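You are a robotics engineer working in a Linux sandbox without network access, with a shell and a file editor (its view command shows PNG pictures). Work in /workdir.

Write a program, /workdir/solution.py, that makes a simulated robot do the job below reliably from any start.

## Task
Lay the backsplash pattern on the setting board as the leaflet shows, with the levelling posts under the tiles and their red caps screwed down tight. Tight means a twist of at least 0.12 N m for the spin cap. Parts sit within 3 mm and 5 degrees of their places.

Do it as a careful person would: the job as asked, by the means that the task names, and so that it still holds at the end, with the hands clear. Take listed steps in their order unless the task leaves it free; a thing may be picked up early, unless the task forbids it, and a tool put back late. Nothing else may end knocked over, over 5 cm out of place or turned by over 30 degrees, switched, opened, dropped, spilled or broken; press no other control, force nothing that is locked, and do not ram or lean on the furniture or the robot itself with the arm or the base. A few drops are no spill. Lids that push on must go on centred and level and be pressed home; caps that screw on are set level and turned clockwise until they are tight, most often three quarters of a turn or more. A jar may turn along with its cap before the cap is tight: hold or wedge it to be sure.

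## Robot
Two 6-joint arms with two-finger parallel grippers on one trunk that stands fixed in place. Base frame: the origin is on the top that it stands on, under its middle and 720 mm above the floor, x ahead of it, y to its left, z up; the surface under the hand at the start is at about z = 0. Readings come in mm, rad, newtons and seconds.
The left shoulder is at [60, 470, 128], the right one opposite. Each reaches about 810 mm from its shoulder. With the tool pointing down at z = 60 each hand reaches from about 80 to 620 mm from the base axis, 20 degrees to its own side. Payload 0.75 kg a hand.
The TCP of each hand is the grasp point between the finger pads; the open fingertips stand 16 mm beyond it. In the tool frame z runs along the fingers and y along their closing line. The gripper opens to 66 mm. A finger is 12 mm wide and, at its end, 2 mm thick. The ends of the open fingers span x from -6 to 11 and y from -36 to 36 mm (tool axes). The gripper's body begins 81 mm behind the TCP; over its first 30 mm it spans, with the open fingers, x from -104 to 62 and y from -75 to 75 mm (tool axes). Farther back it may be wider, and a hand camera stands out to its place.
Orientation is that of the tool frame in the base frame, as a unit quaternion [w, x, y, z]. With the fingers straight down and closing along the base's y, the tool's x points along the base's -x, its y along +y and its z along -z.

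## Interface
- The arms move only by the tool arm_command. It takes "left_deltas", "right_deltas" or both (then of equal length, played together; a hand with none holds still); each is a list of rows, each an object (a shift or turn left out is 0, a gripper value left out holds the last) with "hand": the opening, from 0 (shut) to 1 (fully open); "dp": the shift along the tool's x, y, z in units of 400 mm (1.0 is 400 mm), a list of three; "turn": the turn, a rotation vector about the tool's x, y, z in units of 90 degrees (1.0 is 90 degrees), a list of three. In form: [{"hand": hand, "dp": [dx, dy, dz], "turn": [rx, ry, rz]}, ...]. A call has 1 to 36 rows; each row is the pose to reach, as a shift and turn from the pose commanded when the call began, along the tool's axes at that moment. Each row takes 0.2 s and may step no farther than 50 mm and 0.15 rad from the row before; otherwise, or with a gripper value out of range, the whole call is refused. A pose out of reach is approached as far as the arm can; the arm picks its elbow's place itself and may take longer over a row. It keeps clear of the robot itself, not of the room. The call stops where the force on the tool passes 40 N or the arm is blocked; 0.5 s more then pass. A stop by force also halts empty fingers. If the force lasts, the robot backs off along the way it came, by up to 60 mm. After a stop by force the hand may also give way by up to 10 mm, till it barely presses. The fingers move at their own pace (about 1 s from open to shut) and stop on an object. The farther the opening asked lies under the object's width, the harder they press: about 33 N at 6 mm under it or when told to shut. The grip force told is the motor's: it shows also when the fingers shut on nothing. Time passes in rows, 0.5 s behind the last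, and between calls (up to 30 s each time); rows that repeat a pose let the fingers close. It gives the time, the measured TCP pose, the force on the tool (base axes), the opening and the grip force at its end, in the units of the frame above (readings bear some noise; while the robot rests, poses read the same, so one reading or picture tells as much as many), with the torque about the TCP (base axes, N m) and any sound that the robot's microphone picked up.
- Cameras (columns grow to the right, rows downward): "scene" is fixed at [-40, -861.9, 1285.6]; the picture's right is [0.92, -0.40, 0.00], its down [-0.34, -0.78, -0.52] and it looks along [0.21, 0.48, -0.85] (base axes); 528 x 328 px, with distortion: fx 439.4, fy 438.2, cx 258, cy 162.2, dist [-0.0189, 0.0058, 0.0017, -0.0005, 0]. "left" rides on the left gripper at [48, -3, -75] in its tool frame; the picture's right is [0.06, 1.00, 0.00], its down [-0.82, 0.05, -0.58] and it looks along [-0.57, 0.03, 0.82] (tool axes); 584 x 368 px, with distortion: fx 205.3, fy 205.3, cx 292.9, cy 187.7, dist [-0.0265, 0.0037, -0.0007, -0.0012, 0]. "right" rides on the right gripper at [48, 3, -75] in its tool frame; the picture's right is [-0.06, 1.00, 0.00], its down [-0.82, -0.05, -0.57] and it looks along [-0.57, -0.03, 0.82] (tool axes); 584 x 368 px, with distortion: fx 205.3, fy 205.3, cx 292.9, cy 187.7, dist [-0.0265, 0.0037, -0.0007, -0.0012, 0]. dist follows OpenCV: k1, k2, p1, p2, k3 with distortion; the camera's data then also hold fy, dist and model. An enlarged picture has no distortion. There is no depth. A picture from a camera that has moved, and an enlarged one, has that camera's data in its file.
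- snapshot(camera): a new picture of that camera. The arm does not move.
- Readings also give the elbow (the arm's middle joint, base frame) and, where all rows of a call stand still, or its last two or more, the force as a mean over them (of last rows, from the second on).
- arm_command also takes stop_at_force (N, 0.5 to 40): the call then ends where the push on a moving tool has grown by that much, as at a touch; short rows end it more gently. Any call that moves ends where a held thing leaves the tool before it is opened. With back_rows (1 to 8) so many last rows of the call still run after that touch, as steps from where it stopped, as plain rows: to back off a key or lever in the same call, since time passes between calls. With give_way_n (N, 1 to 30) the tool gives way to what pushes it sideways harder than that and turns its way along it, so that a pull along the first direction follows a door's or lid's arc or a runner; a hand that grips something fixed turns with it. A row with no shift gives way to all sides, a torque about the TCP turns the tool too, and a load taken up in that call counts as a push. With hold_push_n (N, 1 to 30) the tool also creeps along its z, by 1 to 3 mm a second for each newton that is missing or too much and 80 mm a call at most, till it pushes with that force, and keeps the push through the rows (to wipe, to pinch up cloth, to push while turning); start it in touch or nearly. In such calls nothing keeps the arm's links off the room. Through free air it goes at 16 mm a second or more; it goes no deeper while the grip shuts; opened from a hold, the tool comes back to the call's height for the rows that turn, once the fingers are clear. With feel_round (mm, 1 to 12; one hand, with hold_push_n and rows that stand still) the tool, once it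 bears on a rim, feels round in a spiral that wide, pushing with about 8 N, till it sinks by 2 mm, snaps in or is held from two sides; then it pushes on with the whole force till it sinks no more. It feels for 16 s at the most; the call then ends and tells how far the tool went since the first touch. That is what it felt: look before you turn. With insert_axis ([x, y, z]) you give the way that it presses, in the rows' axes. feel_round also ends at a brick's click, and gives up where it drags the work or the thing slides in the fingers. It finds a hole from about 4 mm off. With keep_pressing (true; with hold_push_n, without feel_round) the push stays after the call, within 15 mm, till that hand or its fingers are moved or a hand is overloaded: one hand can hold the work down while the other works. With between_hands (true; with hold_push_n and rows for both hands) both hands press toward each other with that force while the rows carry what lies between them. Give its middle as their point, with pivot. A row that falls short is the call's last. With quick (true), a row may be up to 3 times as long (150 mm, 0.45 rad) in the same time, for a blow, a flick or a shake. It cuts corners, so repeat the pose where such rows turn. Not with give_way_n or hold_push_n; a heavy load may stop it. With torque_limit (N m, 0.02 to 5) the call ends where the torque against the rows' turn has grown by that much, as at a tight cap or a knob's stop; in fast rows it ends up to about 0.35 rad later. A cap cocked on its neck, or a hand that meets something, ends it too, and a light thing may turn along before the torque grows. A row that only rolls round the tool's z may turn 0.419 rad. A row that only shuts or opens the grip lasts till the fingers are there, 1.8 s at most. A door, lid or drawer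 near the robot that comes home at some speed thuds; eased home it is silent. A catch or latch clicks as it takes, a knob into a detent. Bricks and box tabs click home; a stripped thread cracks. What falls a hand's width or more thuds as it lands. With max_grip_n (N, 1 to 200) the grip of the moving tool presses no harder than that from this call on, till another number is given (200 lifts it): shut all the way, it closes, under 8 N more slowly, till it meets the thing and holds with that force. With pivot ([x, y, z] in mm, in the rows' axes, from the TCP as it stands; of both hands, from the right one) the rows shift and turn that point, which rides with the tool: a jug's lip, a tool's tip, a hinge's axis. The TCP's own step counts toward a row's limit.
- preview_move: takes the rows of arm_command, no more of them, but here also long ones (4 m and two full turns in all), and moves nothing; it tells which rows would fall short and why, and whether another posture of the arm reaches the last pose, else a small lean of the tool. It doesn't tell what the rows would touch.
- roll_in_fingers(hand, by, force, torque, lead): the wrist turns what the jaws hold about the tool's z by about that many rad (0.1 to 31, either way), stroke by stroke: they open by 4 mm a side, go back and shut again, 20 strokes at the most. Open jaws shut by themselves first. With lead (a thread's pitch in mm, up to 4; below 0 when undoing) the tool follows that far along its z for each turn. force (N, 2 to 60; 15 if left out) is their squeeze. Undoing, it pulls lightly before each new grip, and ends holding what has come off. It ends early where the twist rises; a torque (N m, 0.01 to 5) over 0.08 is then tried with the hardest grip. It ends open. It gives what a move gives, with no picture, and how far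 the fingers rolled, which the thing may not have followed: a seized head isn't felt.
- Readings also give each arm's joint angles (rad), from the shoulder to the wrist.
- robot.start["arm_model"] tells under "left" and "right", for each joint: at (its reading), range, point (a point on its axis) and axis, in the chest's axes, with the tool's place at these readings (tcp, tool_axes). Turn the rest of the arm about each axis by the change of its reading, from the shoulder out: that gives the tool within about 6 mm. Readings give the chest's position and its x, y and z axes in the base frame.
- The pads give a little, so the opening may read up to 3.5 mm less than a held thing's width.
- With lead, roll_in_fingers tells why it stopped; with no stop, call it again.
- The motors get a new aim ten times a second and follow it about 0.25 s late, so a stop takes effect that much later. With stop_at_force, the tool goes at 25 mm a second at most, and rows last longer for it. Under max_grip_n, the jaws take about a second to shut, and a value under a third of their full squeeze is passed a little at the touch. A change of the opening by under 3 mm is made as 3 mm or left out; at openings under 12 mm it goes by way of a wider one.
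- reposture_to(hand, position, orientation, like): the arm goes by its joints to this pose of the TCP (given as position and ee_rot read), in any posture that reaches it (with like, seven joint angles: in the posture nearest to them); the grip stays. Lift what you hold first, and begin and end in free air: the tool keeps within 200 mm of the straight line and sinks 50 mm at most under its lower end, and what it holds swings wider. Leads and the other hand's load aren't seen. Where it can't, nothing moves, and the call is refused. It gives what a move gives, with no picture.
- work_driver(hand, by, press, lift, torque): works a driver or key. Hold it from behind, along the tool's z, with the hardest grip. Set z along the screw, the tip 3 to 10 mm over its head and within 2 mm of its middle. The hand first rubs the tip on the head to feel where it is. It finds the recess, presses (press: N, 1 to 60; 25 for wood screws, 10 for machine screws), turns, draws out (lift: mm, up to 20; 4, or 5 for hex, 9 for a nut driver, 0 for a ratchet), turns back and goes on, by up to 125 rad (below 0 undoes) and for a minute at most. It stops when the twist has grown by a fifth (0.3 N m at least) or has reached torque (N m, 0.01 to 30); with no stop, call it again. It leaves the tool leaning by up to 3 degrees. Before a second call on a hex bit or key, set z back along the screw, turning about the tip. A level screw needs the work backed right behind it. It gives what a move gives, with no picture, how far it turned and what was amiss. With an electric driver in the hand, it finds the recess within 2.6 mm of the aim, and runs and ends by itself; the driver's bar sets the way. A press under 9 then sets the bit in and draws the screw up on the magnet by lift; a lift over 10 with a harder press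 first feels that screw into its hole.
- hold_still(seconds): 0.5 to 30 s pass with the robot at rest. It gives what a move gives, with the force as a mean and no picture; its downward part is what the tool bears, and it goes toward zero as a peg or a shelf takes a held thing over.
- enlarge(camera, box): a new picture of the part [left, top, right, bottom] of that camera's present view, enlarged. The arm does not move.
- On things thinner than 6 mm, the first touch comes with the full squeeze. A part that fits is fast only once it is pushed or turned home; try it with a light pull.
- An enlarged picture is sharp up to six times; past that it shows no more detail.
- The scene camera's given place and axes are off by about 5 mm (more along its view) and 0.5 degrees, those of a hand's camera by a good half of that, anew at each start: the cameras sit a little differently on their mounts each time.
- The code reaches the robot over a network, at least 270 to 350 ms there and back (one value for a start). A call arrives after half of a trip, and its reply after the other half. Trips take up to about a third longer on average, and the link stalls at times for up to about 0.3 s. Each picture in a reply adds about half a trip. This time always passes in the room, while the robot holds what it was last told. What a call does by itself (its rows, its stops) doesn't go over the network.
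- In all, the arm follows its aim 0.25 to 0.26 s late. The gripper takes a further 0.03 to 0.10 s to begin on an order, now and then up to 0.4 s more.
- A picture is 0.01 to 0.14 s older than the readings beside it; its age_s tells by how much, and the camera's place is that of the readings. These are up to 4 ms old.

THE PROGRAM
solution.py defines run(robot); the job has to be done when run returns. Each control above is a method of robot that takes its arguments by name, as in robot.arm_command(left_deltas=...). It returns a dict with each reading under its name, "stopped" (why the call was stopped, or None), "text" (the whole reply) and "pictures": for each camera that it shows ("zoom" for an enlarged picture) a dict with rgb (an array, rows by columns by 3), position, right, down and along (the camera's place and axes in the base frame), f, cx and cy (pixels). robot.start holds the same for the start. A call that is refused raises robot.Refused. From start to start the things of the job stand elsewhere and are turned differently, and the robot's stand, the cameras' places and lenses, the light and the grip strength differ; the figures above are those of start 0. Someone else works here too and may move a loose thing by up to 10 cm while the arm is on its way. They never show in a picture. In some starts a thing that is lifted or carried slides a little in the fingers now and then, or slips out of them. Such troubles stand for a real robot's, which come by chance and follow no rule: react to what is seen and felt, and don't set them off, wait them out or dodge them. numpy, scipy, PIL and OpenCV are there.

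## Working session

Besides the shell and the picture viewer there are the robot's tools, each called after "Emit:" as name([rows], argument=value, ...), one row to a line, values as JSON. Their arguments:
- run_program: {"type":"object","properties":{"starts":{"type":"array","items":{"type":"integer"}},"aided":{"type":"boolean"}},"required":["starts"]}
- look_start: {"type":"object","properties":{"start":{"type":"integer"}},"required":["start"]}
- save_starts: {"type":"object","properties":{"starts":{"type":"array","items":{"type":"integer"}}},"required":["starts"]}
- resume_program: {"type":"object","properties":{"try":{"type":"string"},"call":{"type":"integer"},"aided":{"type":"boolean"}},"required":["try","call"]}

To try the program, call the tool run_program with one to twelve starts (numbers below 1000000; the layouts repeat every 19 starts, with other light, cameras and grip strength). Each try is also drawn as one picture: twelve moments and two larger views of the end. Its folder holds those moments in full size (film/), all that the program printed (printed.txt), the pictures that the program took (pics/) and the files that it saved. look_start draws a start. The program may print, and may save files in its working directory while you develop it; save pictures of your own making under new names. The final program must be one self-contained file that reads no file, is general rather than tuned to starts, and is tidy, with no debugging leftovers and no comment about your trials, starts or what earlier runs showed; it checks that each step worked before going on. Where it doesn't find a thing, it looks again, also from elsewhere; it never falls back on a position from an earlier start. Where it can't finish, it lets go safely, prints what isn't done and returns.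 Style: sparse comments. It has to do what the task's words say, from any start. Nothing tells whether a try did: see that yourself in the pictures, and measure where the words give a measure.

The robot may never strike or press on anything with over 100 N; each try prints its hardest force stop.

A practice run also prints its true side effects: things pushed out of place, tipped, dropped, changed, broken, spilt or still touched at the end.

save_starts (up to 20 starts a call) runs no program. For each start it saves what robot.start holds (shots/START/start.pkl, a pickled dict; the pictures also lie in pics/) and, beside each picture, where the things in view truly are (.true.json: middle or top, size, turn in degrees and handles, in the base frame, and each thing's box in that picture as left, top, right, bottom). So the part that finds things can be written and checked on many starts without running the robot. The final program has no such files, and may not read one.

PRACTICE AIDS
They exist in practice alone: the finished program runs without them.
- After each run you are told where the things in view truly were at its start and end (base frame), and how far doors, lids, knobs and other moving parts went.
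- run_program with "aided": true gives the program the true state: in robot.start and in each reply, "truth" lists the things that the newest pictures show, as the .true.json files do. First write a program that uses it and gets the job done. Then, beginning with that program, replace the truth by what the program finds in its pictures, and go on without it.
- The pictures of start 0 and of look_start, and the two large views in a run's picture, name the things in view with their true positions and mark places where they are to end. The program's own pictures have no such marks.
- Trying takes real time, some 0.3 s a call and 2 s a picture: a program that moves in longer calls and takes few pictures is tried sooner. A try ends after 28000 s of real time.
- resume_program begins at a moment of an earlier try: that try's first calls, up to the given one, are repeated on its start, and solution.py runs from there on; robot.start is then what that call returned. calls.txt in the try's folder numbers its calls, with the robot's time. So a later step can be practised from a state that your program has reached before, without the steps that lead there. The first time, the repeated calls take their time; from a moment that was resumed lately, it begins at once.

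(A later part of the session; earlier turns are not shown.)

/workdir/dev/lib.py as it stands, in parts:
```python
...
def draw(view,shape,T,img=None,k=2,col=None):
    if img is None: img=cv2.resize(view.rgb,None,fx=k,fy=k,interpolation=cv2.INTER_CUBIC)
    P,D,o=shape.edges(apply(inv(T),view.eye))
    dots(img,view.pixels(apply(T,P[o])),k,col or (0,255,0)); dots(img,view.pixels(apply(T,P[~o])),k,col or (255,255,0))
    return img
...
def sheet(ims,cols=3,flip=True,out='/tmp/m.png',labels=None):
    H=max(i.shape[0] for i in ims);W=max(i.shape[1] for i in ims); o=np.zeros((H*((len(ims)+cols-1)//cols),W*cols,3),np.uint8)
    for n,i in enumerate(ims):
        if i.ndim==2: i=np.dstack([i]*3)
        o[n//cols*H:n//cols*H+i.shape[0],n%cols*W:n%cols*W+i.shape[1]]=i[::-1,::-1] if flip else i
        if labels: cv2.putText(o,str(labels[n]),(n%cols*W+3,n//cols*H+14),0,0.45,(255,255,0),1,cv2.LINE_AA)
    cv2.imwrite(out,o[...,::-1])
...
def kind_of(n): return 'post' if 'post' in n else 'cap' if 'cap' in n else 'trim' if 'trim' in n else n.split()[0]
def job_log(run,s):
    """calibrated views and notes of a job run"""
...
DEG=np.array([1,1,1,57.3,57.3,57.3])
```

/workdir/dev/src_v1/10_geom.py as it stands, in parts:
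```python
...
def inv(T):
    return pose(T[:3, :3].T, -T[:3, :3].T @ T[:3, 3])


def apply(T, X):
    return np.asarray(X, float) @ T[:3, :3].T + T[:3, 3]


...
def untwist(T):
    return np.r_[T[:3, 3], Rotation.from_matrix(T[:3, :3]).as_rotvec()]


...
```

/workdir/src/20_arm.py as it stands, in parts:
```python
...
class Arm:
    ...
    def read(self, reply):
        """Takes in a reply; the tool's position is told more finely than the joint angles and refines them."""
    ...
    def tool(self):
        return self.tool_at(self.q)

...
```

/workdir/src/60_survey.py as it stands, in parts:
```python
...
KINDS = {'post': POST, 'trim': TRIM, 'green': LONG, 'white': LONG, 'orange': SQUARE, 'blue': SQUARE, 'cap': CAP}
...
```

Emit:
run_program(starts=[0,1,3,14], aided=true)

```text
start 0: the program ran to its end; ended at 1795 s after 828 calls; force stops 0; side effects: none; picture: runs/013_start0/film.png
truly, at the start (base frame, mm): white long tile middle [208.0, 90.0, 6.0], turned 3.0 degrees; green long tile middle [416.0, -585.0, 6.0], turned -46.0 degrees; orange square tile middle [372.0, 100.0, 6.0], turned 24.0 degrees; blue square tile middle [492.0, -167.0, 6.0], turned -179.0 degrees; white long tile middle [129.0, -240.0, 6.0], turned 169.0 degrees; green long tile middle [312.0, 246.0, 6.0], turned 124.0 degrees; green long tile middle [440.0, 339.0, 6.0], turned -163.0 degrees; orange square tile middle [530.0, 214.0, 6.0], turned 108.0 degrees; white long tile middle [347.0, -452.0, 6.0], turned -27.0 degrees; blue pencil trim middle [458.0, 190.0, 10.0], turned -89.0 degrees; blue pencil trim middle [586.0, -374.0, 10.0], turned -21.0 degrees; levelling post middle [155.0, -63.0, 18.0], turned 93.0 degrees; levelling post middle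 [480.0, -23.0, 18.0], turned -26.0 degrees; levelling post middle [445.0, -370.0, 18.0], turned -120.0 degrees; spin cap middle [409.0, -304.0, 15.0], turned 54.0 degrees; spin cap middle [485.0, -290.0, 15.0], turned -26.0 degrees
truly, at the end (base frame, mm): white long tile middle [275.0, -20.0, 28.0], turned -91.0 degrees; green long tile middle [382.0, -20.0, 28.0], turned 90.0 degrees; orange square tile middle [382.0, -100.0, 28.0], turned -1.0 degrees; blue square tile middle [329.0, 6.0, 28.0], turned 91.0 degrees; white long tile middle [329.0, -74.0, 28.0], turned -90.0 degrees; green long tile middle [275.0, -126.0, 28.0], turned 90.0 degrees; green long tile middle [329.0, -180.0, 28.0], turned -90.0 degrees; orange square tile middle [275.0, -207.0, 28.0], turned -90.0 degrees; white long tile middle [382.0, -180.0, 28.0], turned 89.0 degrees; blue pencil trim middle [420.0, -167.0, 32.0], turned -90.0 degrees; blue pencil trim middle [420.0, -33.0, 32.0], turned 90.0 degrees; levelling post middle [302.0, -47.0, 37.0], turned 88.0 degrees; levelling post middle [356.0, -153.0, 37.0], turned -90.0 degrees; spin cap middle [303.0, -205.0, 49.0], turned 60.0 degrees; spin cap middle [302.0, -47.0, 49.0], turned -1.0 degrees; spin cap middle [356.0, -153.0, 49.0], turned -119.0 degrees
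real 2264

start 1: the program ran to its end; ended at 1696 s after 814 calls; force stops 0; side effects: none; picture: runs/013_start1/film.png
truly, at the start (base frame, mm): white long tile middle [156.0, -15.0, 6.0], turned -162.0 degrees; green long tile middle [128.0, -134.0, 6.0], turned 22.0 degrees; orange square tile middle [407.0, 214.0, 6.0], turned 117.0 degrees; blue square tile middle [548.0, -297.0, 6.0], turned 46.0 degrees; white long tile middle [198.0, -285.0, 6.0], turned 4.0 degrees; green long tile middle [137.0, 233.0, 6.0], turned -46.0 degrees; green long tile middle [376.0, 334.0, 6.0], turned -104.0 degrees; orange square tile middle [459.0, 347.0, 6.0], turned 120.0 degrees; white long tile middle [327.0, -239.0, 6.0], turned -105.0 degrees; blue pencil trim middle [427.0, 503.0, 10.0], turned -139.0 degrees; blue pencil trim middle [412.0, -360.0, 10.0], turned 1.0 degrees; levelling post middle [569.0, 315.0, 18.0], turned 116.0 degrees; levelling post middle [518.0, -222.0, 18.0], turned 115.0 degrees; levelling post middle [525.0, 63.0, 18.0], turned -127.0 degrees; spin cap middle [414.0, -250.0, 15.0], turned 123.0 degrees; spin cap middle [399.0, -426.0, 15.0], turned 177.0 degrees
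truly, at the end (base frame, mm): white long tile middle [329.0, 26.0, 28.0], turned 90.0 degrees; green long tile middle [328.0, -80.0, 28.0], turned 90.0 degrees; orange square tile middle [381.0, 0.0, 28.0], turned 90.0 degrees; blue square tile middle [329.0, 107.0, 28.0], turned 180.0 degrees; white long tile middle [275.0, 80.0, 28.0], turned -90.0 degrees; green long tile middle [382.0, 79.0, 28.0], turned -89.0 degrees; green long tile middle [275.0, -26.0, 28.0], turned -90.0 degrees; orange square tile middle [275.0, -106.0, 28.0], turned 0.0 degrees; white long tile middle [381.0, -80.0, 28.0], turned -91.0 degrees; blue pencil trim middle [420.0, 66.0, 32.0], turned 90.0 degrees; blue pencil trim middle [420.0, -66.0, 32.0], turned 90.0 degrees; levelling post middle [356.0, -53.0, 37.0], turned -91.0 degrees; spin cap middle [356.0, -53.0, 49.0], turned 173.0 degrees; spin cap middle [302.0, -106.0, 49.0], turned -135.0 degrees; spin cap middle [302.0, 53.0, 49.0], turned -18.0 degrees
real 2124

start 3: the program ran to its end; ended at 2006 s after 941 calls; force stops 0; side effects: none; picture: runs/013_start3/film.png
truly, at the start (base frame, mm): white long tile middle [294.0, 159.0, 6.0], turned -165.0 degrees; green long tile middle [175.0, -100.0, 6.0], turned -113.0 degrees; orange square tile middle [430.0, 401.0, 6.0], turned 87.0 degrees; blue square tile middle [411.0, -228.0, 6.0], turned -10.0 degrees; white long tile middle [279.0, -308.0, 6.0], turned 107.0 degrees; green long tile middle [134.0, 28.0, 6.0], turned 62.0 degrees; green long tile middle [222.0, 301.0, 6.0], turned -122.0 degrees; orange square tile middle [328.0, 455.0, 6.0], turned -28.0 degrees; white long tile middle [406.0, -549.0, 6.0], turned -37.0 degrees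; blue pencil trim middle [472.0, 141.0, 10.0], turned -156.0 degrees; blue pencil trim middle [594.0, -336.0, 10.0], turned -179.0 degrees; levelling post middle [465.0, 203.0, 18.0], turned -91.0 degrees; levelling post middle [438.0, 258.0, 18.0], turned 36.0 degrees; levelling post middle [285.0, -405.0, 18.0], turned 22.0 degrees; spin cap middle [375.0, -328.0, 15.0], turned -118.0 degrees; spin cap middle [484.0, -382.0, 15.0], turned 6.0 degrees
truly, at the end (base frame, mm): white long tile middle [275.0, 30.0, 28.0], turned 90.0 degrees; green long tile middle [328.0, -130.0, 28.0], turned -90.0 degrees; orange square tile middle [382.0, -50.0, 28.0], turned -1.0 degrees; blue square tile middle [329.0, 56.0, 28.0], turned 1.0 degrees; white long tile middle [328.0, -24.0, 28.0], turned 90.0 degrees; green long tile middle [382.0, 30.0, 28.0], turned 90.0 degrees; green long tile middle [275.0, -76.0, 28.0], turned -90.0 degrees; orange square tile middle [275.0, -156.0, 28.0], turned 180.0 degrees; white long tile middle [382.0, -129.0, 28.0], turned 90.0 degrees; blue pencil trim middle [420.0, 16.0, 32.0], turned 90.0 degrees; blue pencil trim middle [420.0, -116.0, 32.0], turned -90.0 degrees; levelling post middle [302.0, -156.0, 37.0], turned -92.0 degrees; levelling post middle [356.0, -102.0, 37.0], turned -90.0 degrees; spin cap middle [302.0, 3.0, 49.0], turned -82.0 degrees; spin cap middle [302.0, -156.0, 49.0], turned 14.0 degrees; spin cap middle [356.0, -102.0, 49.0], turned -71.0 degrees
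real 2543

start 14: the program ran to its end; ended at 1654 s after 777 calls; force stops 0; side effects: none; picture: runs/013_start14/film.png
truly, at the start (base frame, mm): white long tile middle [233.0, 299.0, 6.0], turned -167.0 degrees; green long tile middle [259.0, -226.0, 6.0], turned 132.0 degrees; orange square tile middle [502.0, 57.0, 6.0], turned 154.0 degrees; blue square tile middle [188.0, -72.0, 6.0], turned 143.0 degrees; white long tile middle [382.0, -333.0, 6.0], turned -21.0 degrees; green long tile middle [364.0, 323.0, 6.0], turned -89.0 degrees; green long tile middle [512.0, 283.0, 6.0], turned -36.0 degrees; orange square tile middle [131.0, 71.0, 6.0], turned 75.0 degrees; white long tile middle [217.0, -402.0, 6.0], turned 57.0 degrees; blue pencil trim middle [473.0, 432.0, 10.0], turned -28.0 degrees; blue pencil trim middle [534.0, -260.0, 10.0], turned -97.0 degrees; levelling post middle [393.0, -192.0, 18.0], turned 4.0 degrees; levelling post middle [467.0, -153.0, 18.0], turned -174.0 degrees; levelling post middle [651.0, -302.0, 18.0], turned 76.0 degrees; spin cap middle [498.0, -56.0, 15.0], turned 155.0 degrees; spin cap middle [337.0, -472.0, 15.0], turned 105.0 degrees
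truly, at the end (base frame, mm): white long tile middle [329.0, 26.0, 28.0], turned -90.0 degrees; green long tile middle [328.0, -80.0, 28.0], turned 90.0 degrees; orange square tile middle [275.0, -107.0, 28.0], turned 0.0 degrees; blue square tile middle [329.0, 107.0, 28.0], turned 90.0 degrees; white long tile middle [382.0, -80.0, 28.0], turned 90.0 degrees; green long tile middle [382.0, 79.0, 28.0], turned -90.0 degrees; green long tile middle [275.0, -26.0, 28.0], turned -90.0 degrees; orange square tile middle [382.0, -1.0, 28.0], turned 90.0 degrees; white long tile middle [275.0, 80.0, 28.0], turned -90.0 degrees; blue pencil trim middle [420.0, 66.0, 32.0], turned -90.0 degrees; blue pencil trim middle [420.0, -66.0, 32.0], turned -90.0 degrees; levelling post middle [303.0, 52.0, 37.0], turned 90.0 degrees; levelling post middle [303.0, -105.0, 37.0], turned 90.0 degrees; spin cap middle [356.0, -52.0, 49.0], turned 149.0 degrees; spin cap middle [303.0, -105.0, 49.0], turned 165.0 degrees; spin cap middle [303.0, 52.0, 49.0], turned -52.0 degrees
real 2087
```

```bash
cd /workdir
cat runs/013_start0/out.txt | cut -c1-170 | head -330
```

```text
calibrated right 8 [ 0.    0.03 -0.17 -0.87 -0.34 -0.9 ] [ 343.91 -102.24   23.09]
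calibrated left 8 [ 0.    0.08 -0.28 -2.51  0.56  1.26] [346.9  -94.72  23.45]
stock None 17 [('po', 159, -62, 1.03), ('po', 484, -20, 0.74), ('po', 451, -367, 0.7), ('tr', 462, 193, 0.73), ('tr', 587, -371, 0.66), ('gr', 442, 340, 0.9), ('gr', 316,
CHECKPOINT 0 call 75
149 post [159 -62] right (0, 0.0) play 14 7.0 8 cost 0.0 to [307 -45] True
  inspect share 0.98 [ 0.14 -0.23 -0.   -0.   -0.    0.48]
  pick miss [-0.38  0.19  0.19] opening 2.4
  in hand share 0.83 [-0.07  0.09 -0.12 -0.02 -0.58 -0.03] 2.4
  in hand share 0.85 [ 0.01  0.01  0.02 -0.02 -0.19 -0.02] 2.4
  in hand share 0.81 [-0.02  0.02  0.06 -0.   -0.08 -0.03] 2.4
  post miss 8.5 [ 0.26 -0.12  0.39]
  post miss 5 [ 0.08 -0.06  2.07]
  post down [-0.16 -0.37 -0.45 -0.21  0.3   0.18]
  search 9 2 share 0.88 [ 0.22 -0.55  0.37 -0.04  0.19 -0.13] z 19.4
  sits True
CHECKPOINT 1 call 100
214 post [ 451 -367] right (0, 0.0) play 14 7.0 8 cost 0.0 to [ 307 -204] True
  inspect share 0.95 [ 0.16  0.68 -0.04  0.   -0.   -0.08]
  pick miss [ 0.53 -1.66 -0.33] opening 2.7
  in hand share 0.79 [-0.34  0.12 -0.39  0.04 -0.78 -0.04] 2.7
  in hand share 0.88 [ 0.06  0.02 -0.09  0.03 -0.26 -0.03] 2.7
  in hand share 0.83 [-0.    0.02 -0.02  0.02 -0.13 -0.03] 2.7
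  post miss 8.5 [0.26 0.76 0.11]
  post miss 5 [ 0.04  0.2  -1.15]
  post down [-0.47 -0.25  0.05  0.04  0.1  -0.13]
  search 9 2 share 0.95 [ 0.21 -0.59  0.6  -0.04  0.18 -0.1 ] z 19.6
  sits True
CHECKPOINT 2 call 131
272 post [484 -20] left (0, 0.36) play 14 7.0 2 cost 4.8 to [134 -12] False
  inspect share 0.95 [ 0.41 -0.73  0.05  0.    0.   -0.44]
  pick miss [0.03 0.54 1.35] opening 2.7
  in hand share 0.82 [0.38 0.09 0.19 0.01 0.13 0.01] 2.7
  in hand share 0.78 [ 0.01  0.03 -0.02  0.    0.02  0.02] 2.7
  in hand share 0.77 [-0.02  0.01  0.01  0.01  0.05  0.03] 2.7
326 post [133 -13] right (0, 0.0) play 14 7.0 8 cost 0.0 to [ 360 -151] True
  inspect share 0.98 [-0.2  -0.42  0.02  0.    0.    0.54]
  pick miss [0.83 0.63 0.69] opening 2.4
  in hand share 0.84 [ 0.37  0.12 -0.04 -0.06 -0.52 -0.02] 2.4
  in hand share 0.82 [ 0.02  0.03  0.05 -0.04 -0.35 -0.01] 2.4
  in hand share 0.81 [ 0.01 -0.01  0.01 -0.   -0.1  -0.02] 2.4
  post miss 8.5 [ 0.26 -0.19  0.47]
  post miss 5 [ 0.28 -0.21  0.  ]
  post down [-0.6  -0.1   0.61  0.07 -0.1  -0.01]
  search 9 2 share 0.95 [-0.18 -0.48  0.6   0.09  0.64 -0.07] z 19.6
  sits True
CHECKPOINT 3 call 185
387 trim [ 587 -371] right (-20, 0.24) play 14 7.0 8 cost 1.2 to [424 -31] True
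  inspect share 0.79 [-0.17 -1.13 -0.06  0.   -0.   -0.04]
  pick miss [0.58 0.51 1.42] opening 17.0
  in hand share 0.94 [ 4.04  0.02 -1.82 -0.01  0.16  0.03] 17.0
  in hand share 0.86 [ 0.06  0.03 -0.43 -0.01 -0.21  0.  ] 17.0
  in hand share 0.86 [-0.12  0.06  0.21  0.    0.23  0.13] 17.0
  tile miss [-0.22 -0.37  0.07] down [-0.36 -0.89 -0.44 -0.46  0.01  0.34]
  search 9 2 share 0.86 [ 0.05  0.13 -0.22  0.21  0.18 -0.11] z 21.8
  sits True
CHECKPOINT 4 call 216
448 trim [462 193] left (-20, 0.0) play 14 7.0 8 cost 0.1 to [134 -12] False
  inspect share 0.90 [-0.54 -0.32  0.02 -0.    0.   -0.12]
  pick miss [0.75 0.82 0.59] opening 17.0
  in hand share 0.77 [-0.09  0.16 -0.86 -0.03  0.33  0.02] 17.0
  in hand share 0.81 [ 0.06  0.1  -0.53 -0.01 -0.08  0.12] 17.0
  in hand share 0.82 [ 0.1   0.05 -0.33 -0.   -0.26  0.02] 17.0
491 trim [133 -13] right (-20, 0.0) play 14 7.0 8 cost 0.0 to [ 425 -164] True
  inspect share 0.93 [ 0.32  0.13 -0.12 -0.   -0.   -0.36]
  pick miss [-0.94  0.13 -0.16] opening 17.0
  in hand share 0.83 [ 0.82  0.17 -0.49 -0.04  0.47  0.33] 17.0
  in hand share 0.89 [ 0.14  0.05 -0.77 -0.02 -0.41  0.12] 17.0
  in hand share 0.81 [-0.01 -0.07  0.54  0.02 -0.16 -0.1 ] 17.0
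  tile miss [0.01 0.25 0.9 ] down [-1.46 -1.37 -2.62 -0.32  0.42  0.42]
  in hand share 0.81 [ 0.05 -0.01 -0.15 -0.   -0.54 -0.06] 17.0
  tile miss [-0.08 -0.46  1.49] down [-0.07  0.19  1.19 -0.11 -0.03  0.07]
  search 9 2 share 0.99 [-0.19 -0.22 -0.77  0.27 -0.01 -0.21] z 21.2
  sits True
CHECKPOINT 5 call 271
565 green [ 423 -582] right (-8, 0.0) play 14 7.0 8 cost 0.0 to [386 -18] True
  inspect share 0.86 [-0.61  0.18 -0.36 -0.   -0.   -0.51]
  pick miss [ 0.3   0.22 -0.51] opening 47.3
  in hand share 0.99 [-0.04  0.14 -2.06  0.    0.21  0.  ] 47.3
  in hand share 0.99 [ 0.06 -0.01 -0.09  0.01 -0.12  0.01] 47.3
  in hand share 0.98 [-0.08 -0.01  0.07  0.01 -0.04  0.03] 47.3
  tile miss [ 0.42 -0.19  0.97] down [ 0.53 -0.12  0.98 -0.2   0.09 -0.3 ]
  search 9 2 share 0.93 [-0.02  0.88 -0.47 -0.43 -0.39 -0.18] z 21.5
  sits True
CHECKPOINT 6 call 297
618 orange [376 101] left (0, 0.0) play 14 7.0 8 cost 0.0 to [134 -12] False
  inspect share 0.91 [ 0.27 -0.08 -0.28  0.01  0.    0.21]
  pick miss [ 0.61  0.73 -0.41] opening 46.9
  in hand share 0.98 [ 0.76  0.12 -0.82 -0.01  0.07 -0.01] 46.9
  in hand share 0.97 [ 0.08  0.02 -0.14  0.01 -0.13 -0.01] 46.9
  in hand share 0.98 [ 0.02  0.02  0.04  0.   -0.12  0.  ] 46.9
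664 orange [134 -12] right (0, 0.0) play 14 7.0 8 cost 0.0 to [386 -98] True
  inspect share 0.91 [-0.36 -0.36 -0.23 -0.   -0.   -0.18]
  pick miss [ 0.99 -0.39 -0.1 ] opening 46.9
  in hand share 0.92 [ 0.26  0.12 -0.73  0.01 -0.13 -0.02] 46.9
  in hand share 0.98 [ 0.05  0.   -0.11 -0.02 -0.1   0.04] 46.9
  in hand share 0.93 [-0.13 -0.01  0.1  -0.   -0.27 -0.04] 46.9
  tile miss [-0.43  0.08  0.16] down [ 0.08 -0.08  0.59 -0.27 -0.15  0.13]
  search 9 2 share 0.93 [ 0.25  0.99 -0.14 -0.4  -0.05  0.  ] z 21.9
  sits True
CHECKPOINT 7 call 344
724 white [ 353 -450] right (-8, 0.0) play 14 7.0 8 cost 0.0 to [ 387 -177] True
  inspect share 0.99 [-0.18 -0.43 -0.56 -0.   -0.03  0.1 ]
  pick miss [ 0.34 -0.66 -0.02] opening 47.3
  in hand share 1.00 [-0.12  0.14 -1.24  0.03  0.06 -0.16] 47.3
  in hand share 0.91 [ 0.04 -0.04 -0.07  0.02 -0.13 -0.01] 47.3
  in hand share 0.99 [-0.02 -0.04  0.01  0.02 -0.06  0.02] 47.3
  tile miss [0.46 0.   0.3 ] down [-0.38 -0.71  0.65  0.03 -0.02 -0.05]
  search 9 2 share 0.97 [ 0.46  0.44 -0.64  0.14 -0.23 -0.1 ] z 21.4
  sits True
CHECKPOINT 8 call 370
777 blue [ 497 -165] right (0, 0.0) play 14 7.0 8 cost 0.5 to [333   7] True
  inspect share 0.89 [ 0.15  0.06 -0.24 -0.   -0.   -0.12]
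  pick miss [ 0.03  0.27 -0.19] opening 46.9
  in hand share 0.97 [ 0.84  0.01 -1.74  0.02 -0.89 -0.06] 46.9
  in hand share 0.96 [ 0.93 -0.16 -1.    0.04  1.3  -0.13] 46.9
  in hand share 0.94 [ 0.04 -0.05 -0.08  0.02  0.35 -0.05] 46.9
  tile miss [-0.51  0.2  -1.28] down [-1.18 -1.02 -1.88 -0.29  0.16  0.26]
  search 9 2 share 0.88 [-0.21  0.78 -0.65 -0.11  0.08 -0.01] z 21.3
  sits True
CHECKPOINT 9 call 401
838 white [ 134 -238] right (-8, 0.0) play 14 7.0 8 cost 0.2 to [333 -72] True
  inspect share 0.99 [-0.76  0.04 -0.22 -0.   -0.    0.17]
  pick miss [-0.37 -0.02 -0.42] opening 47.3
  in hand share 0.99 [-0.09  0.13 -0.48 -0.02 -0.28 -0.02] 47.3
  in hand share 0.93 [ 0.01  0.03 -0.1  -0.01 -0.07  0.13] 47.3
  in hand share 0.95 [-0.03 -0.03  0.04 -0.01 -0.1   0.03] 47.3
  tile miss [ 0.08 -0.06  0.2 ] down [ 0.43  0.54  0.55 -0.12 -0.19 -0.14]
  search 9 2 share 0.98 [-0.39  0.72 -0.64 -0.   -0.15  0.02] z 21.4
  sits True
CHECKPOINT 10 call 428
891 green [442 340] left (-8, 0.0) play 14 7.0 8 cost 0.0 to [134 -12] False
  inspect share 0.99 [ 0.23  0.33 -0.61 -0.    0.02 -0.03]
  pick miss [ 0.15  1.58 -0.26] opening 47.3
  in hand share 0.97 [ 0.14  0.12 -1.36 -0.03  0.16  0.19] 47.3
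  in hand share 0.98 [ 0.07  0.01 -0.13  0.01 -0.2   0.11] 47.3
  in hand share 0.98 [-0.01  0.02  0.04  0.01  0.01  0.03] 47.3
937 green [134 -11] right (-8, 0.0) play 14 7.0 8 cost 0.0 to [ 334 -178] True
  inspect share 0.97 [ 0.07 -0.19 -0.31  0.   -0.01 -0.21]
  pick miss [-1.3  -0.53  0.34] opening 47.3
  in hand share 0.99 [ 0.5   0.16 -0.53 -0.   -0.13  0.26] 47.3
  in hand share 0.99 [-0.01  0.05 -0.07  0.    0.11  0.08] 47.3
  in hand share 0.98 [-0.01 -0.05 -0.08  0.03 -0.15  0.  ] 47.3
  tile miss [-0.21  0.25 -0.48] down [ 0.29  0.02  0.7  -0.07  0.15 -0.5 ]
  search 9 2 share 0.97 [ 0.19 -0.63 -0.52  0.04 -0.07  0.04] z 21.5
  sits True
CHECKPOINT 11 call 480
1007 white [212  91] left (-8, 0.0) play 14 7.0 8 cost 0.1 to [280 -19] True
  inspect share 0.99 [ 0.04  0.01 -0.14 -0.   -0.   -0.23]
  pick miss [0.71 0.05 0.55] opening 47.3
  in hand share 0.99 [ 0.2   0.1  -0.19  0.01 -0.17 -0.12] 47.3
  in hand share 0.92 [-0.03  0.   -0.14  0.02 -0.02  0.02] 47.3
  in hand share 0.94 [-0.03 -0.    0.03  0.02  0.04  0.  ] 47.3
  tile miss [-0.21  0.02 -0.15] down [-0.22  1.07 -0.33  0.49  0.15 -0.02]
  search 9 2 share 0.97 [ 0.09 -0.68 -0.51  0.03  0.05 -0.01] z 21.5
  sits True
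CHECKPOINT 12 call 509
1068 green [316 247] left (-8, 0.36) play 14 7.0 8 cost 2.3 to [ 280 -125] True
  inspect share 1.00 [-0.1   0.   -0.17  0.   -0.01 -0.02]
  pick miss [0.3  0.67 0.43] opening 47.3
  in hand share 1.00 [ 0.1   0.23 -0.46 -0.04 -0.09  0.39] 47.3
  in hand share 0.96 [-0.02 -0.1   0.06 -0.02  0.06  0.01] 47.3
  in hand share 0.92 [ 0.03  0.11 -0.05 -0.02 -0.03  0.09] 47.3
  tile miss [ 0.34 -0.71  1.01] down [-0.05  1.35 -1.35  0.33  0.05  0.17]
  search 9 2 share 0.87 [ 0.5  -0.47 -0.12  0.9   0.21  0.08] z 21.9
  sits True
CHECKPOINT 13 call 540
1124 orange [533 216] left (0, 0.0) play 14 7.0 8 cost 0.0 to [134 -12] False
  inspect share 0.89 [ 0.1   0.31 -0.33 -0.    0.01 -0.04]
  pick miss [-0.94  0.48 -0.37] opening 46.9
  in hand share 0.99 [ 0.96  0.1   0.28 -0.05  0.05  0.08] 46.9
  in hand share 0.96 [ 0.01  0.07  0.1   0.01 -0.05  0.07] 46.9
  in hand share 0.95 [ 0.01  0.01  0.08  0.01 -0.09  0.05] 46.9
1169 orange [134 -12] right (0, 0.0) play 14 7.0 8 cost 0.0 to [ 281 -204] True
  inspect share 0.90 [-1.2  -0.53 -0.21 -0.   -0.    0.43]
  pick miss [-1.08 -0.66  0.46] opening 46.9
  in hand share 0.93 [ 0.05  0.14 -0.65  0.05 -0.1  -0.16] 46.9
  in hand share 0.98 [ 0.07 -0.03 -0.07  0.02  0.1  -0.1 ] 46.9
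  in hand share 0.99 [ 0.86  0.07 -0.72 -0.    1.41 -0.09] 46.9
  tile miss [ 0.12 -0.17 -0.21] down [-0.75  0.5   0.85 -0.12 -0.26  0.06]
  search 9 2 share 0.91 [-0.47 -0.26 -0.11  0.38  0.02  0.11] z 21.9
  sits True
CHECKPOINT 14 call 593
1234 cap [ 490 -288] right (np.float64(-2.7), 0.0) play 14 7.0 8 cost 0.0 to [307 -45] True
  inspect share 0.91 [ 0.15  0.8  -0.09  0.01 -0.01  0.  ]
  pick miss [ 0.48 -0.78 -0.23] opening 24.8
  in hand share 0.86 [ 0.01  0.17 -0.51 -0.03 -0.46 -0.  ] 24.8
  in hand share 0.84 [ 0.09  0.03 -0.22  0.01 -0.04  0.  ] 24.8
  in hand share 0.87 [ 0.06 -0.01 -0.17  0.02  0.03  0.  ] 24.8
  cap down [-0.28 -0.68 -5.15 -0.64 -0.18  0.43]
  search 9 2 share 0.92 [ 0.54  0.26  5.16  0.17 -0.12  0.  ] z 39.2
  sits True
  stroke False wrist 2.69 [-0.37  0.09  2.55] 24.8
  stroke False wrist 2.70 [-0.15  0.05  1.54] 24.8
  stroke False wrist 2.70 [-0.75  0.04  1.37] 24.8
    creep 2.47 0.046 0.15 []
    creep 2.51 0.054 0.26 []
    creep 2.56 0.057 0.26 []
    creep 2.62 0.044 0.16 []
    creep 2.68 0.031 0.04 []
    creep 2.73 0.036 0.08 []
    creep 2.78 0.037 0.08 []
    creep 2.82 0.044 0.14 []
    creep 2.86 0.057 0.24 []
    creep 2.90 0.060 0.30 []
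  stroke False wrist 2.90 [-0.44 -0.91  1.14] 23.1
    creep -2.46 0.051 0.12 []
    creep -2.45 0.084 0.37 []
  stroke True wrist -2.45 [ 0.24  0.01 -0.44] 23.1
  search 9 2 share 0.91 [ 0.15 -0.13 -0.35 -0.26 -0.09  0.  ] z 33.6
  sits True
CHECKPOINT 15 call 676
1413 cap [ 415 -302] right (np.float64(-2.7), 0.0) play 14 7.0 8 cost 0.0 to [ 307 -204] True
  inspect share 0.91 [-0.17  0.43 -0.07  0.01 -0.01  0.  ]
  pick miss [-0.44  0.07  0.67] opening 23.5
  in hand share 0.82 [ 0.38  0.27 -0.49 -0.03 -0.33 -0.  ] 23.5
  in hand share 0.81 [ 0.13  0.08 -0.27  0.03  0.01 -0.  ] 23.5
  in hand share 0.80 [ 0.02  0.01 -0.12  0.04  0.06 -0.  ] 23.5
  cap down [-0.64 -0.68 -4.9  -0.12 -0.04  0.35]
  search 9 2 share 0.86 [ 0.67 -0.17  5.23  0.24 -0.07 -0.  ] z 39.2
  sits True
  stroke False wrist 2.69 [-0.16 -0.12  2.35] 23.1
  stroke False wrist 2.70 [-0.38 -0.06  0.8 ] 23.1
  stroke False wrist 2.69 [-0.73 -0.53  1.75] 23.1
    creep 2.55 0.054 0.08 []
    creep 2.57 0.088 0.49 []
  stroke True wrist 2.57 [-0.46 -0.67  0.85] 23.1
  search 9 2 share 0.93 [ 0.88 -0.31  0.13  0.57 -0.04 -0.  ] z 34.1
  sits True
CHECKPOINT 16 call 738
1566 cap [494  75] left (np.float64(-2.7), 0.12) play 14 7.0 8 cost 0.5 to [110 -84] False
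  inspect share 0.92 [ 0.11  0.29 -0.05 -0.01 -0.   -0.  ]
  pick miss [-0.04 -0.37 -0.26] opening 23.1
  in hand share 0.77 [-0.01  0.2  -0.6  -0.04 -0.45 -0.  ] 23.1
  in hand share 0.79 [ 0.06  0.07 -0.22 -0.02  0.04  0.  ] 23.1
  in hand share 0.77 [-0.    0.03 -0.06 -0.01  0.11  0.  ] 23.1
1618 cap [111 -83] right (np.float64(-2.7), 0.0) play 14 7.0 8 cost 0.0 to [ 360 -151] True
  inspect share 0.97 [-0.42 -0.63 -0.04  0.01  0.01  0.  ]
  pick miss [ 1.29 -0.68 -0.13] opening 23.1
  in hand share 0.85 [ 0.06  0.18 -0.39 -0.09 -0.19 -0.  ] 23.1
  in hand share 0.82 [ 0.06  0.04 -0.18 -0.03  0.07 -0.  ] 23.1
  in hand share 0.82 [ 0.05 -0.01 -0.11  0.    0.09 -0.  ] 23.1
  cap down [-0.87 -0.16 -4.71 -0.44  0.44  0.12]
  search 9 2 share 0.91 [ 0.46 -0.45  6.    0.15 -0.24 -0.  ] z 40.0
  sits True
  stroke False wrist 2.70 [-0.1   0.04  2.22] 23.1
  stroke False wrist 2.70 [-0.31 -0.31  1.2 ] 23.1
  stroke False wrist 2.70 [-0.14 -0.03  1.1 ] 23.1
    creep 2.46 0.043 0.08 []
    creep 2.49 0.058 0.27 []
    creep 2.53 0.066 0.39 []
  stroke True wrist 2.53 [-0.42  0.24  1.52] 23.1
  search 9 2 share 0.87 [ 0.5  -0.62 -0.23 -0.28  0.07 -0.  ] z 33.8
  sits True
CHECKPOINT 17 call 825
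```

View /workdir/runs/013_start0/film.png

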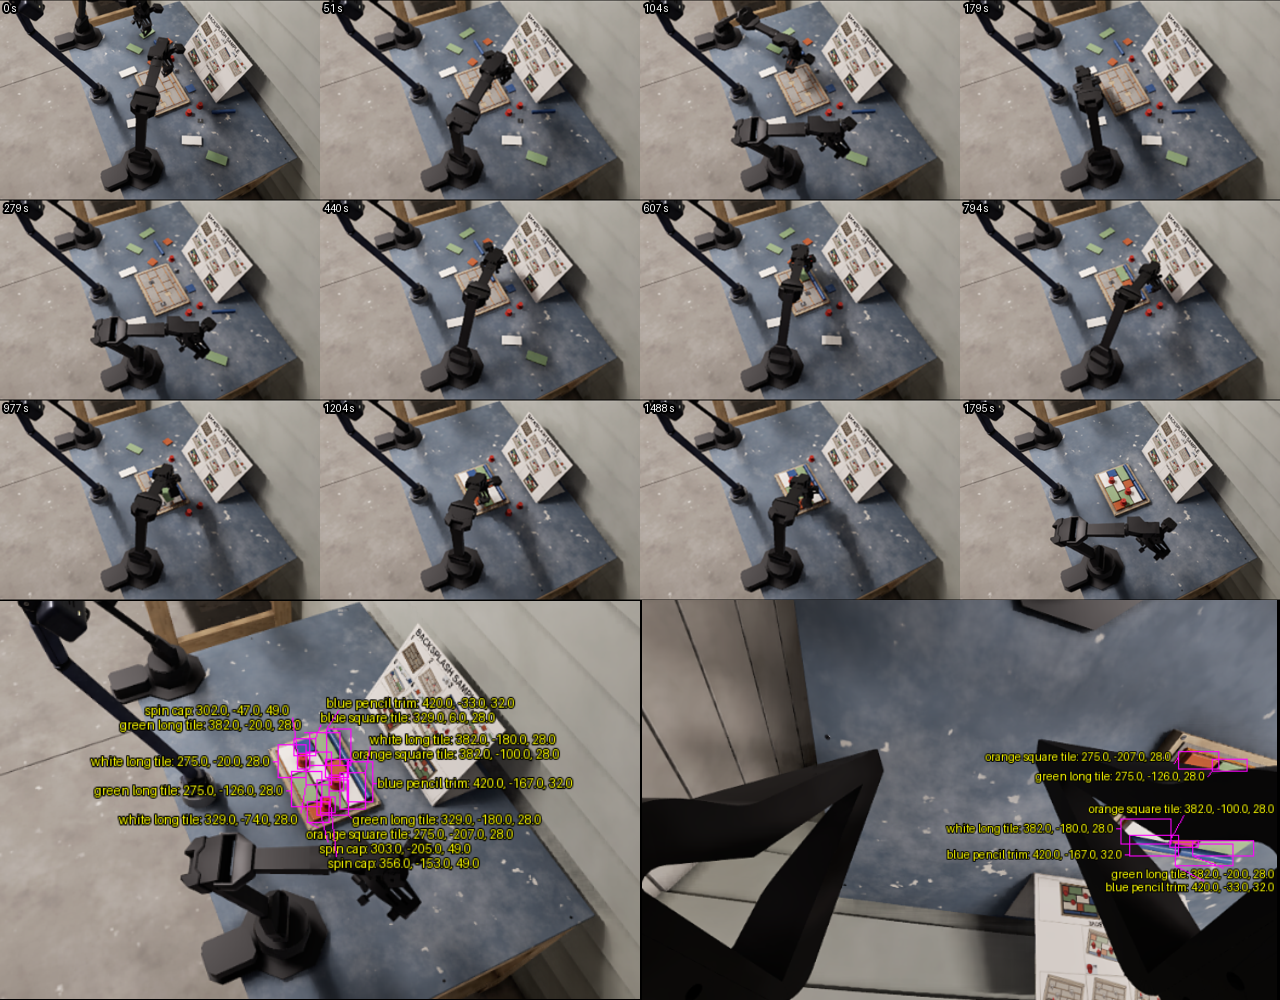

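```bash
cd /workdir; cat > dev/odd.py <<'EOF'
import sys,re,glob
import numpy as np
def nums(s): return [float(x) for x in re.findall(r'-?\d+\.?\d*',s)]
run=sys.argv[1]; sel=sys.argv[2:]
for f in sorted(glob.glob(f'/workdir/runs/{run}_start*/out.txt'),key=lambda f:int(re.findall(r'start(\d+)',f)[0])):
    s=re.findall(r'start(\d+)',f)[0]
    if sel and s not in sel: continue
    print('=====',s,'layout',int(s)%19); head=None; n=0; cp=''
    for l in open(f).read().split('\n'):
        odd=False; t=l.strip()
        if not t: continue
        if t.startswith('CHECKPOINT'): cp=t[11:]; continue
        if re.match(r'\d+ ',l): head=re.sub(r'np.float64|play |cost ','',l); n+=1; odd=nums(l.split('cost')[1])[0]>6; 
        elif t.startswith('inspect'): v=nums(t); odd=v[0]<0.72 or max(map(abs,v[1:3]))>2.2
        elif t.startswith('pick miss'): v=nums(t); odd=max(map(abs,v[:2]))>2.3 or abs(v[2])>1.8
        elif t.startswith('in hand'): v=nums(t); odd=v[0]<0.66 or max(map(abs,v[1:4]))>2.5 or abs(v[5])>3
        elif t.startswith('post miss'): v=nums(t); odd=v[0]==5 and max(map(abs,v[1:3]))>0.7
        elif t.startswith('post down'): odd=nums(t)[2]<-1.6
        elif t.startswith('tile miss'): odd=nums(t)[5]<-2.4
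        elif t.startswith('cap down'): odd=nums(t)[2]<-8
        elif t.startswith('search'): v=nums(t); odd=v[0]!=9 or v[2]<0.72 or max(map(abs,v[3:5]))>1.6
        elif t.startswith('sits'): odd='False' in t
        elif t.startswith(('creep','stroke')): odd=False
        elif t.startswith('calibrated'): odd=' 8 ' not in t
        elif t.startswith('stock'): odd=not t.startswith('stock None 17'); l=l[:60]
        else: odd=True
        if odd:
            if head: print(f'[{cp}]',head); head=None
            if not re.match(r'\d+ ',l): print(re.sub(r' +',' ',l)[:170])
    print('picks',n,'end',cp)
EOF
python3 dev/odd.py 013; grep -h -B3 "stroke True" runs/013_start*/out.txt | grep -A1 creep | cut -c1-70 | awk '/stroke True/{print p} {p=$0}'
```

```text
===== 0 layout 0
[3 call 185] 387 trim [ 587 -371] right (-20, 0.24) 14 7.0 8 1.2 to [424 -31] True
 in hand share 0.94 [ 4.04 0.02 -1.82 -0.01 0.16 0.03] 17.0
[4 call 216] 491 trim [133 -13] right (-20, 0.0) 14 7.0 8 0.0 to [ 425 -164] True
 tile miss [0.01 0.25 0.9 ] down [-1.46 -1.37 -2.62 -0.32 0.42 0.42]
picks 23 end 17 call 825
===== 1 layout 1
[2 call 148] 297 post [517  59] left (0, 0.24) 14 7.0 8 1.6 to [348 -59] True
 inspect share 0.31 [-2.94 5.07 0.01 0. -0. -0.73]
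stock [517.42 59.05] 15 [('po', 520, 53, 0.32), ('tr', 430,
[2 call 148] 332 post [520  53] right (0, 0.6) 14 7.0 8 6.5 to [ 434 -312] False
 in hand share 0.56 [ 1.38 0.03 1. 0.01 0.49 -0.01] 2.6
[2 call 148] 373 post [ 434 -311] right (0, 0.0) 14 7.0 8 0.0 to [348 -59] True
 inspect share 0.91 [-2.18 2.22 0.01 -0. -0.01 -0.4 ]
[10 call 454] 895 green [ 120 -137] right (-8, 0.0) 14 7.0 8 0.1 to [321 -85] True
 in hand share 1.00 [-0.89 0.1 -2.05 -0.02 3.08 0.08] 47.2
picks 21 end 17 call 811
===== 3 layout 3
[0 call 75] 155 post [ 281 -408] right (0, 0.0) 14 7.0 8 0.0 to [303   0] True
 post miss 5 [ 0.77 -0.45 -1.17]
[2 call 168] 398 post [194   0] right (0, 0.0) 14 7.0 8 0.0 to [ 355 -107] True
 post miss 5 [-0.25 -0.84 0.47]
[3 call 224] 473 trim [474 135] left (-20, 0.0) 14 7.0 8 0.1 to [421  11] True
 in hand share 0.60 [ 0.97 0.1 -0.53 -0.01 0.98 -0.29] 17.1
 in hand share 0.83 [-5.37 -0.02 -1.31 0.01 -0.31 -0.06] 17.1
 search 9 2 share 0.77 [ 4.81 0.23 0.83 0.69 -2.29 0.22] z 22.8
 sits False
[3 call 224] 538 trim [421   6] left (-20, 0.12) 14 7.0 2 2.0 to [421  11] True
 tile miss [ 0.31 -0.51 -0.11] down [-2.47 3.11 -2.46 0.8 0.71 0.04]
[4 call 299] 618 trim [ 588 -342] right (-20, 0.0) 14 7.0 8 0.0 to [ 419 -121] True
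 in hand share 0.70 [ 3.18 -0.5 -4.79 0.09 -0.16 -0.36] 17.1
[5 call 332] 688 green [135  24] left (-8, 0.0) 14 7.0 8 0.0 to [383  25] True
 tile miss [-0.34 0.4 0.03] down [ 0.24 0.33 -2.95 0.11 0.16 -0.11]
[6 call 373] 769 orange [434 395] left (0, 0.24) 14 7.0 8 1.2 to [382 -54] True
 SLIP [435.12 396.7 10.12] [ -0.81 -0.24 -10.12] ['stopped in row 6 (left hand): the held thing left the tool; the commanded pose is now the measured one']
 search 55 3 share 0.92 [ 1.08 -0.5 -0.38 -0.6 -0.13 0.89] z -0.4
[7 call 422] 875 white [ 401 -553] right (-8, 0.0) 14 7.0 8 0.0 to [ 381 -133] True
 in hand share 0.95 [-0.49 -0.05 -1.7 0.01 3.53 -0.13] 47.1
[10 call 518] 1069 green [ 174 -102] right (-8, 0.0) 14 7.0 8 0.0 to [ 328 -133] True
 search 9 2 share 0.71 [-1.02 0.81 1.88 0.11 1.63 -0.01] z 23.9
 sits False
[10 call 518] 1131 green [ 327 -134] right (-8, 0.0) 14 1.5 0 8.7 to [ 328 -133] True
[13 call 650] 1371 orange [133  12] right (0, 0.0) 14 7.0 8 0.0 to [ 275 -159] True
 tile miss [ 0.34 0.42 -1.32] down [-1.68 -2.77 -2.97 -0.57 0.49 -0.49]
[15 call 783] 1626 cap [ 481 -387] right ((-2.7), 0.0) 14 7.0 8 0.0 to [ 301 -159] True
 cap down [-0.34 -2.55 -8.73 -1.08 0.55 0.33]
[16 call 848] 1824 cap [111  72] right ((-2.7), 0.0) 14 7.0 8 0.0 to [ 355 -107] True
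 cap down [-3.24 -3.76 -8.09 -0.75 0.65 -0.11]
picks 24 end 17 call 938
===== 14 layout 14
[0 call 74] 149 post [ 391 -191] right (0, 0.12) 14 7.0 8 0.5 to [300  53] True
 inspect share 0.00 [-0.21 -0.19 -0. -0. -0. -0.36]
stock [ 391.34 -191.14] 17 [('po', 338, -263, 0.93), ('po', 
[0 call 74] 208 post [ 338 -263] right (0, 0.12) 14 7.0 8 0.5 to [300  53] True
 post down [-0.38 -0.95 -3.54 -0.12 0.41 0.17]
[3 call 207] 431 trim [470 432] left (-20, 0.0) 14 7.0 8 0.0 to [418  66] True
 in hand share 0.82 [ 0.79 -0.03 -2.52 0.01 -0.07 -0.39] 17.4
 in hand share 0.76 [ 4.77 0.57 -4.56 -0.12 1.23 0.21] 17.4
 in hand share 0.81 [-5.49 -0.54 2.21 0.1 0.13 0.08] 17.4
picks 20 end 17 call 774
    creep -2.45 0.084 0.37 []
    creep 2.57 0.088 0.49 []
    creep 2.53 0.066 0.39 []
    creep -1.89 0.076 0.40 []
    creep 2.22 0.076 0.39 []
    creep 2.29 0.069 0.34 []
    creep 2.71 0.065 0.37 []
    creep 2.46 0.072 0.39 []
    creep 2.70 0.056 0.42 []
    creep 2.38 0.066 0.39 []
    creep 2.69 0.053 0.41 []
    creep 2.57 0.085 0.40 []
```

```bash
cd /workdir; ls runs/013_start3 | head -30; ls runs/013_start3/pics | tail -3; du -sh runs; df -h . | tail -1; cat runs/013_start3/printed.txt | cut -c1-300 | tail -8; python3 - <<'EOF'
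import glob,cv2,numpy as np
ims=[]
for s in (0,1,3,14):
    f=sorted(glob.glob(f'/workdir/runs/013_start{s}/pics/*right.png'),key=lambda f:int(f.split('/')[-1].split('_')[0]))[-1]
    ims.append(cv2.imread(f)[::-1,::-1])
cv2.imwrite('/tmp/m.png',np.vstack([np.hstack(ims[:2]),np.hstack(ims[2:])]))
EOF
```

```text
calls.txt
film
film.png
log.pkl
out.txt
pics
printed.txt
solution.py
state0.pkl
state1.pkl
state10.pkl
state11.pkl
state12.pkl
state13.pkl
state14.pkl
state15.pkl
state16.pkl
state17.pkl
state2.pkl
state3.pkl
state4.pkl
state5.pkl
state6.pkl
state7.pkl
state8.pkl
state9.pkl
959_zoom.png
962_zoom.json
962_zoom.png
2.3G	runs
/dev/vda        252G  3.9G   78G   5% /
real 2543
```

```bash
cd /workdir; cat > dev/show_hand.py <<'EOF'
exec(open('/workdir/dev/lib.py').read())
run,kind=sys.argv[1:3]; ims=[];lab=[]
for s in sys.argv[3:]:
    log,arms,B,notes,views=job_log(run,int(s))
    for i,k,r,v in notes:
        if k=='hand' and r[0]==kind:
            v.holding=True
            tr=[t for t in (v.truth or []) if kind_of(t['name'])==kind]
            im=draw(v,KINDS[kind],r[1],k=1); draw(v,KINDS[kind],v.tool@r[3],img=im,k=1,col=(255,0,0))
            d=untwist(inv(v.tool@r[3])@r[1])*DEG
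            t=min(tr,key=lambda t:np.linalg.norm(np.array(t['centre'][:2])-r[1][:2,3])) if tr else None
            print(s,i,d,'%.2f'%r[2],'held',untwist(inv(v.tool)@r[1])[:3],'truth-est',None if t is None else np.array(t['centre'])-apply(r[1],[0,0,KINDS[kind].size[2]/2]))
            if np.abs(d[:3]).max()>2.4: ims.append(im);lab.append(f'{s} {i}')
sheet(ims,2,labels=lab)
EOF
python3 dev/show_hand.py 013 trim 0 3 14
```

```text
0 222 [ 4.04  0.02 -1.82 -0.01  0.16  0.03] 0.94 held [-19.47   0.02  27.03] truth-est [-7.14 -2.87  2.4 ]
0 227 [ 0.06  0.03 -0.43 -0.01 -0.21  0.  ] 0.86 held [-19.42   0.05  27.46] truth-est [-4.93 -2.17  1.04]
0 230 [-0.12  0.06  0.21  0.    0.23  0.13] 0.86 held [-19.35   0.11  27.23] truth-est [-5.51 -2.32  1.09]
0 257 [-0.09  0.16 -0.86 -0.03  0.33  0.02] 0.77 held [-16.63   0.16  18.91] truth-est [-4.48 -2.61  1.02]
0 260 [ 0.06  0.1  -0.53 -0.01 -0.08  0.12] 0.81 held [-16.68   0.26  19.44] truth-est [-4.92 -0.74  0.86]
0 263 [ 0.1   0.05 -0.33 -0.   -0.26  0.02] 0.82 held [-16.77   0.31  19.77] truth-est [-5.44 -0.69  0.04]
0 280 [ 0.82  0.17 -0.49 -0.04  0.47  0.33] 0.83 held [-18.49   0.17  20.33] truth-est [-4.74 -1.19  0.55]
0 285 [ 0.14  0.05 -0.77 -0.02 -0.41  0.12] 0.89 held [-18.63   0.22  21.09] truth-est [-5.69 -1.89  1.76]
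0 288 [-0.01 -0.07  0.54  0.02 -0.16 -0.1 ] 0.81 held [-18.62   0.16  20.55] truth-est [-6.12 -2.67  1.37]
0 296 [ 0.05 -0.01 -0.15 -0.   -0.54 -0.06] 0.81 held [-18.67   0.14  20.7 ] truth-est [-5.05 -1.93  1.63]
3 263 [ 0.97  0.1  -0.53 -0.01  0.98 -0.29] 0.60 held [-17.81   0.1   21.41] truth-est [-3.7   4.91  1.33]
3 266 [ 0.13 -0.25 -0.5   0.05 -0.15 -0.22] 0.83 held [-17.92  -0.15  21.91] truth-est [-2.29  6.47  1.17]
3 269 [-5.37 -0.02 -1.31  0.01 -0.31 -0.06] 0.83 held [-12.52  -0.12  23.09] truth-est [-1.79  1.07  2.39]
3 301 [ 0.21  0.23 -0.49 -0.04  0.37  0.23] 0.83 held [-17.7    0.23  22.35] truth-est [-1.22  4.28  3.11]
3 304 [ 0.05  0.1  -0.53 -0.01  0.14  0.05] 0.85 held [-17.68   0.33  22.88] truth-est [-2.37  5.51  2.22]
3 307 [ 0.01 -0.21  0.1   0.05 -0.22  0.02] 0.74 held [-17.71   0.13  22.79] truth-est [-1.73  4.88  1.42]
3 320 [-0.01  0.14 -0.39 -0.01  0.31  0.  ] 0.82 held [-17.65   0.27  23.17] truth-est [-2.24  5.31  3.07]
3 353 [ 3.18 -0.5  -4.79  0.09 -0.16 -0.36] 0.70 held [-20.21  -0.5   25.15] truth-est [1.89 7.98 5.43]
3 358 [-0.43  0.13 -0.21 -0.03  0.64  0.05] 0.83 held [-19.78  -0.36  25.36] truth-est [-0.44  4.19  5.12]
3 361 [-0.2   0.4   0.13 -0.08  0.7   0.07] 0.74 held [-19.58   0.04  25.22] truth-est [-0.72  4.98  4.99]
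14 241 [ 0.79 -0.03 -2.52  0.01 -0.07 -0.39] 0.82 held [-17.84  -0.03  22.39] truth-est [ 1.67 -0.03  2.62]
14 244 [ 4.77  0.57 -4.56 -0.12  1.23  0.21] 0.76 held [-22.61   0.51  26.95] truth-est [0.45 4.67 5.93]
14 247 [-5.49 -0.54  2.21  0.1   0.13  0.08] 0.81 held [-17.17  -0.01  24.61] truth-est [ 1.27 -0.32  3.58]
14 278 [-0.03 -0.37 -0.89  0.07  0.51 -0.24] 0.84 held [-15.87  -0.37  19.61] truth-est [ 2.04 -1.01  0.86]
14 281 [ 0.01  0.24 -0.96 -0.06 -0.61  0.06] 0.91 held [-15.86  -0.14  20.57] truth-est [ 1.65 -0.35  1.75]
14 284 [-0.03  0.16  0.49 -0.02 -0.51 -0.21] 0.81 held [-15.83   0.02  20.08] truth-est [ 2.03 -0.07  0.19]
```

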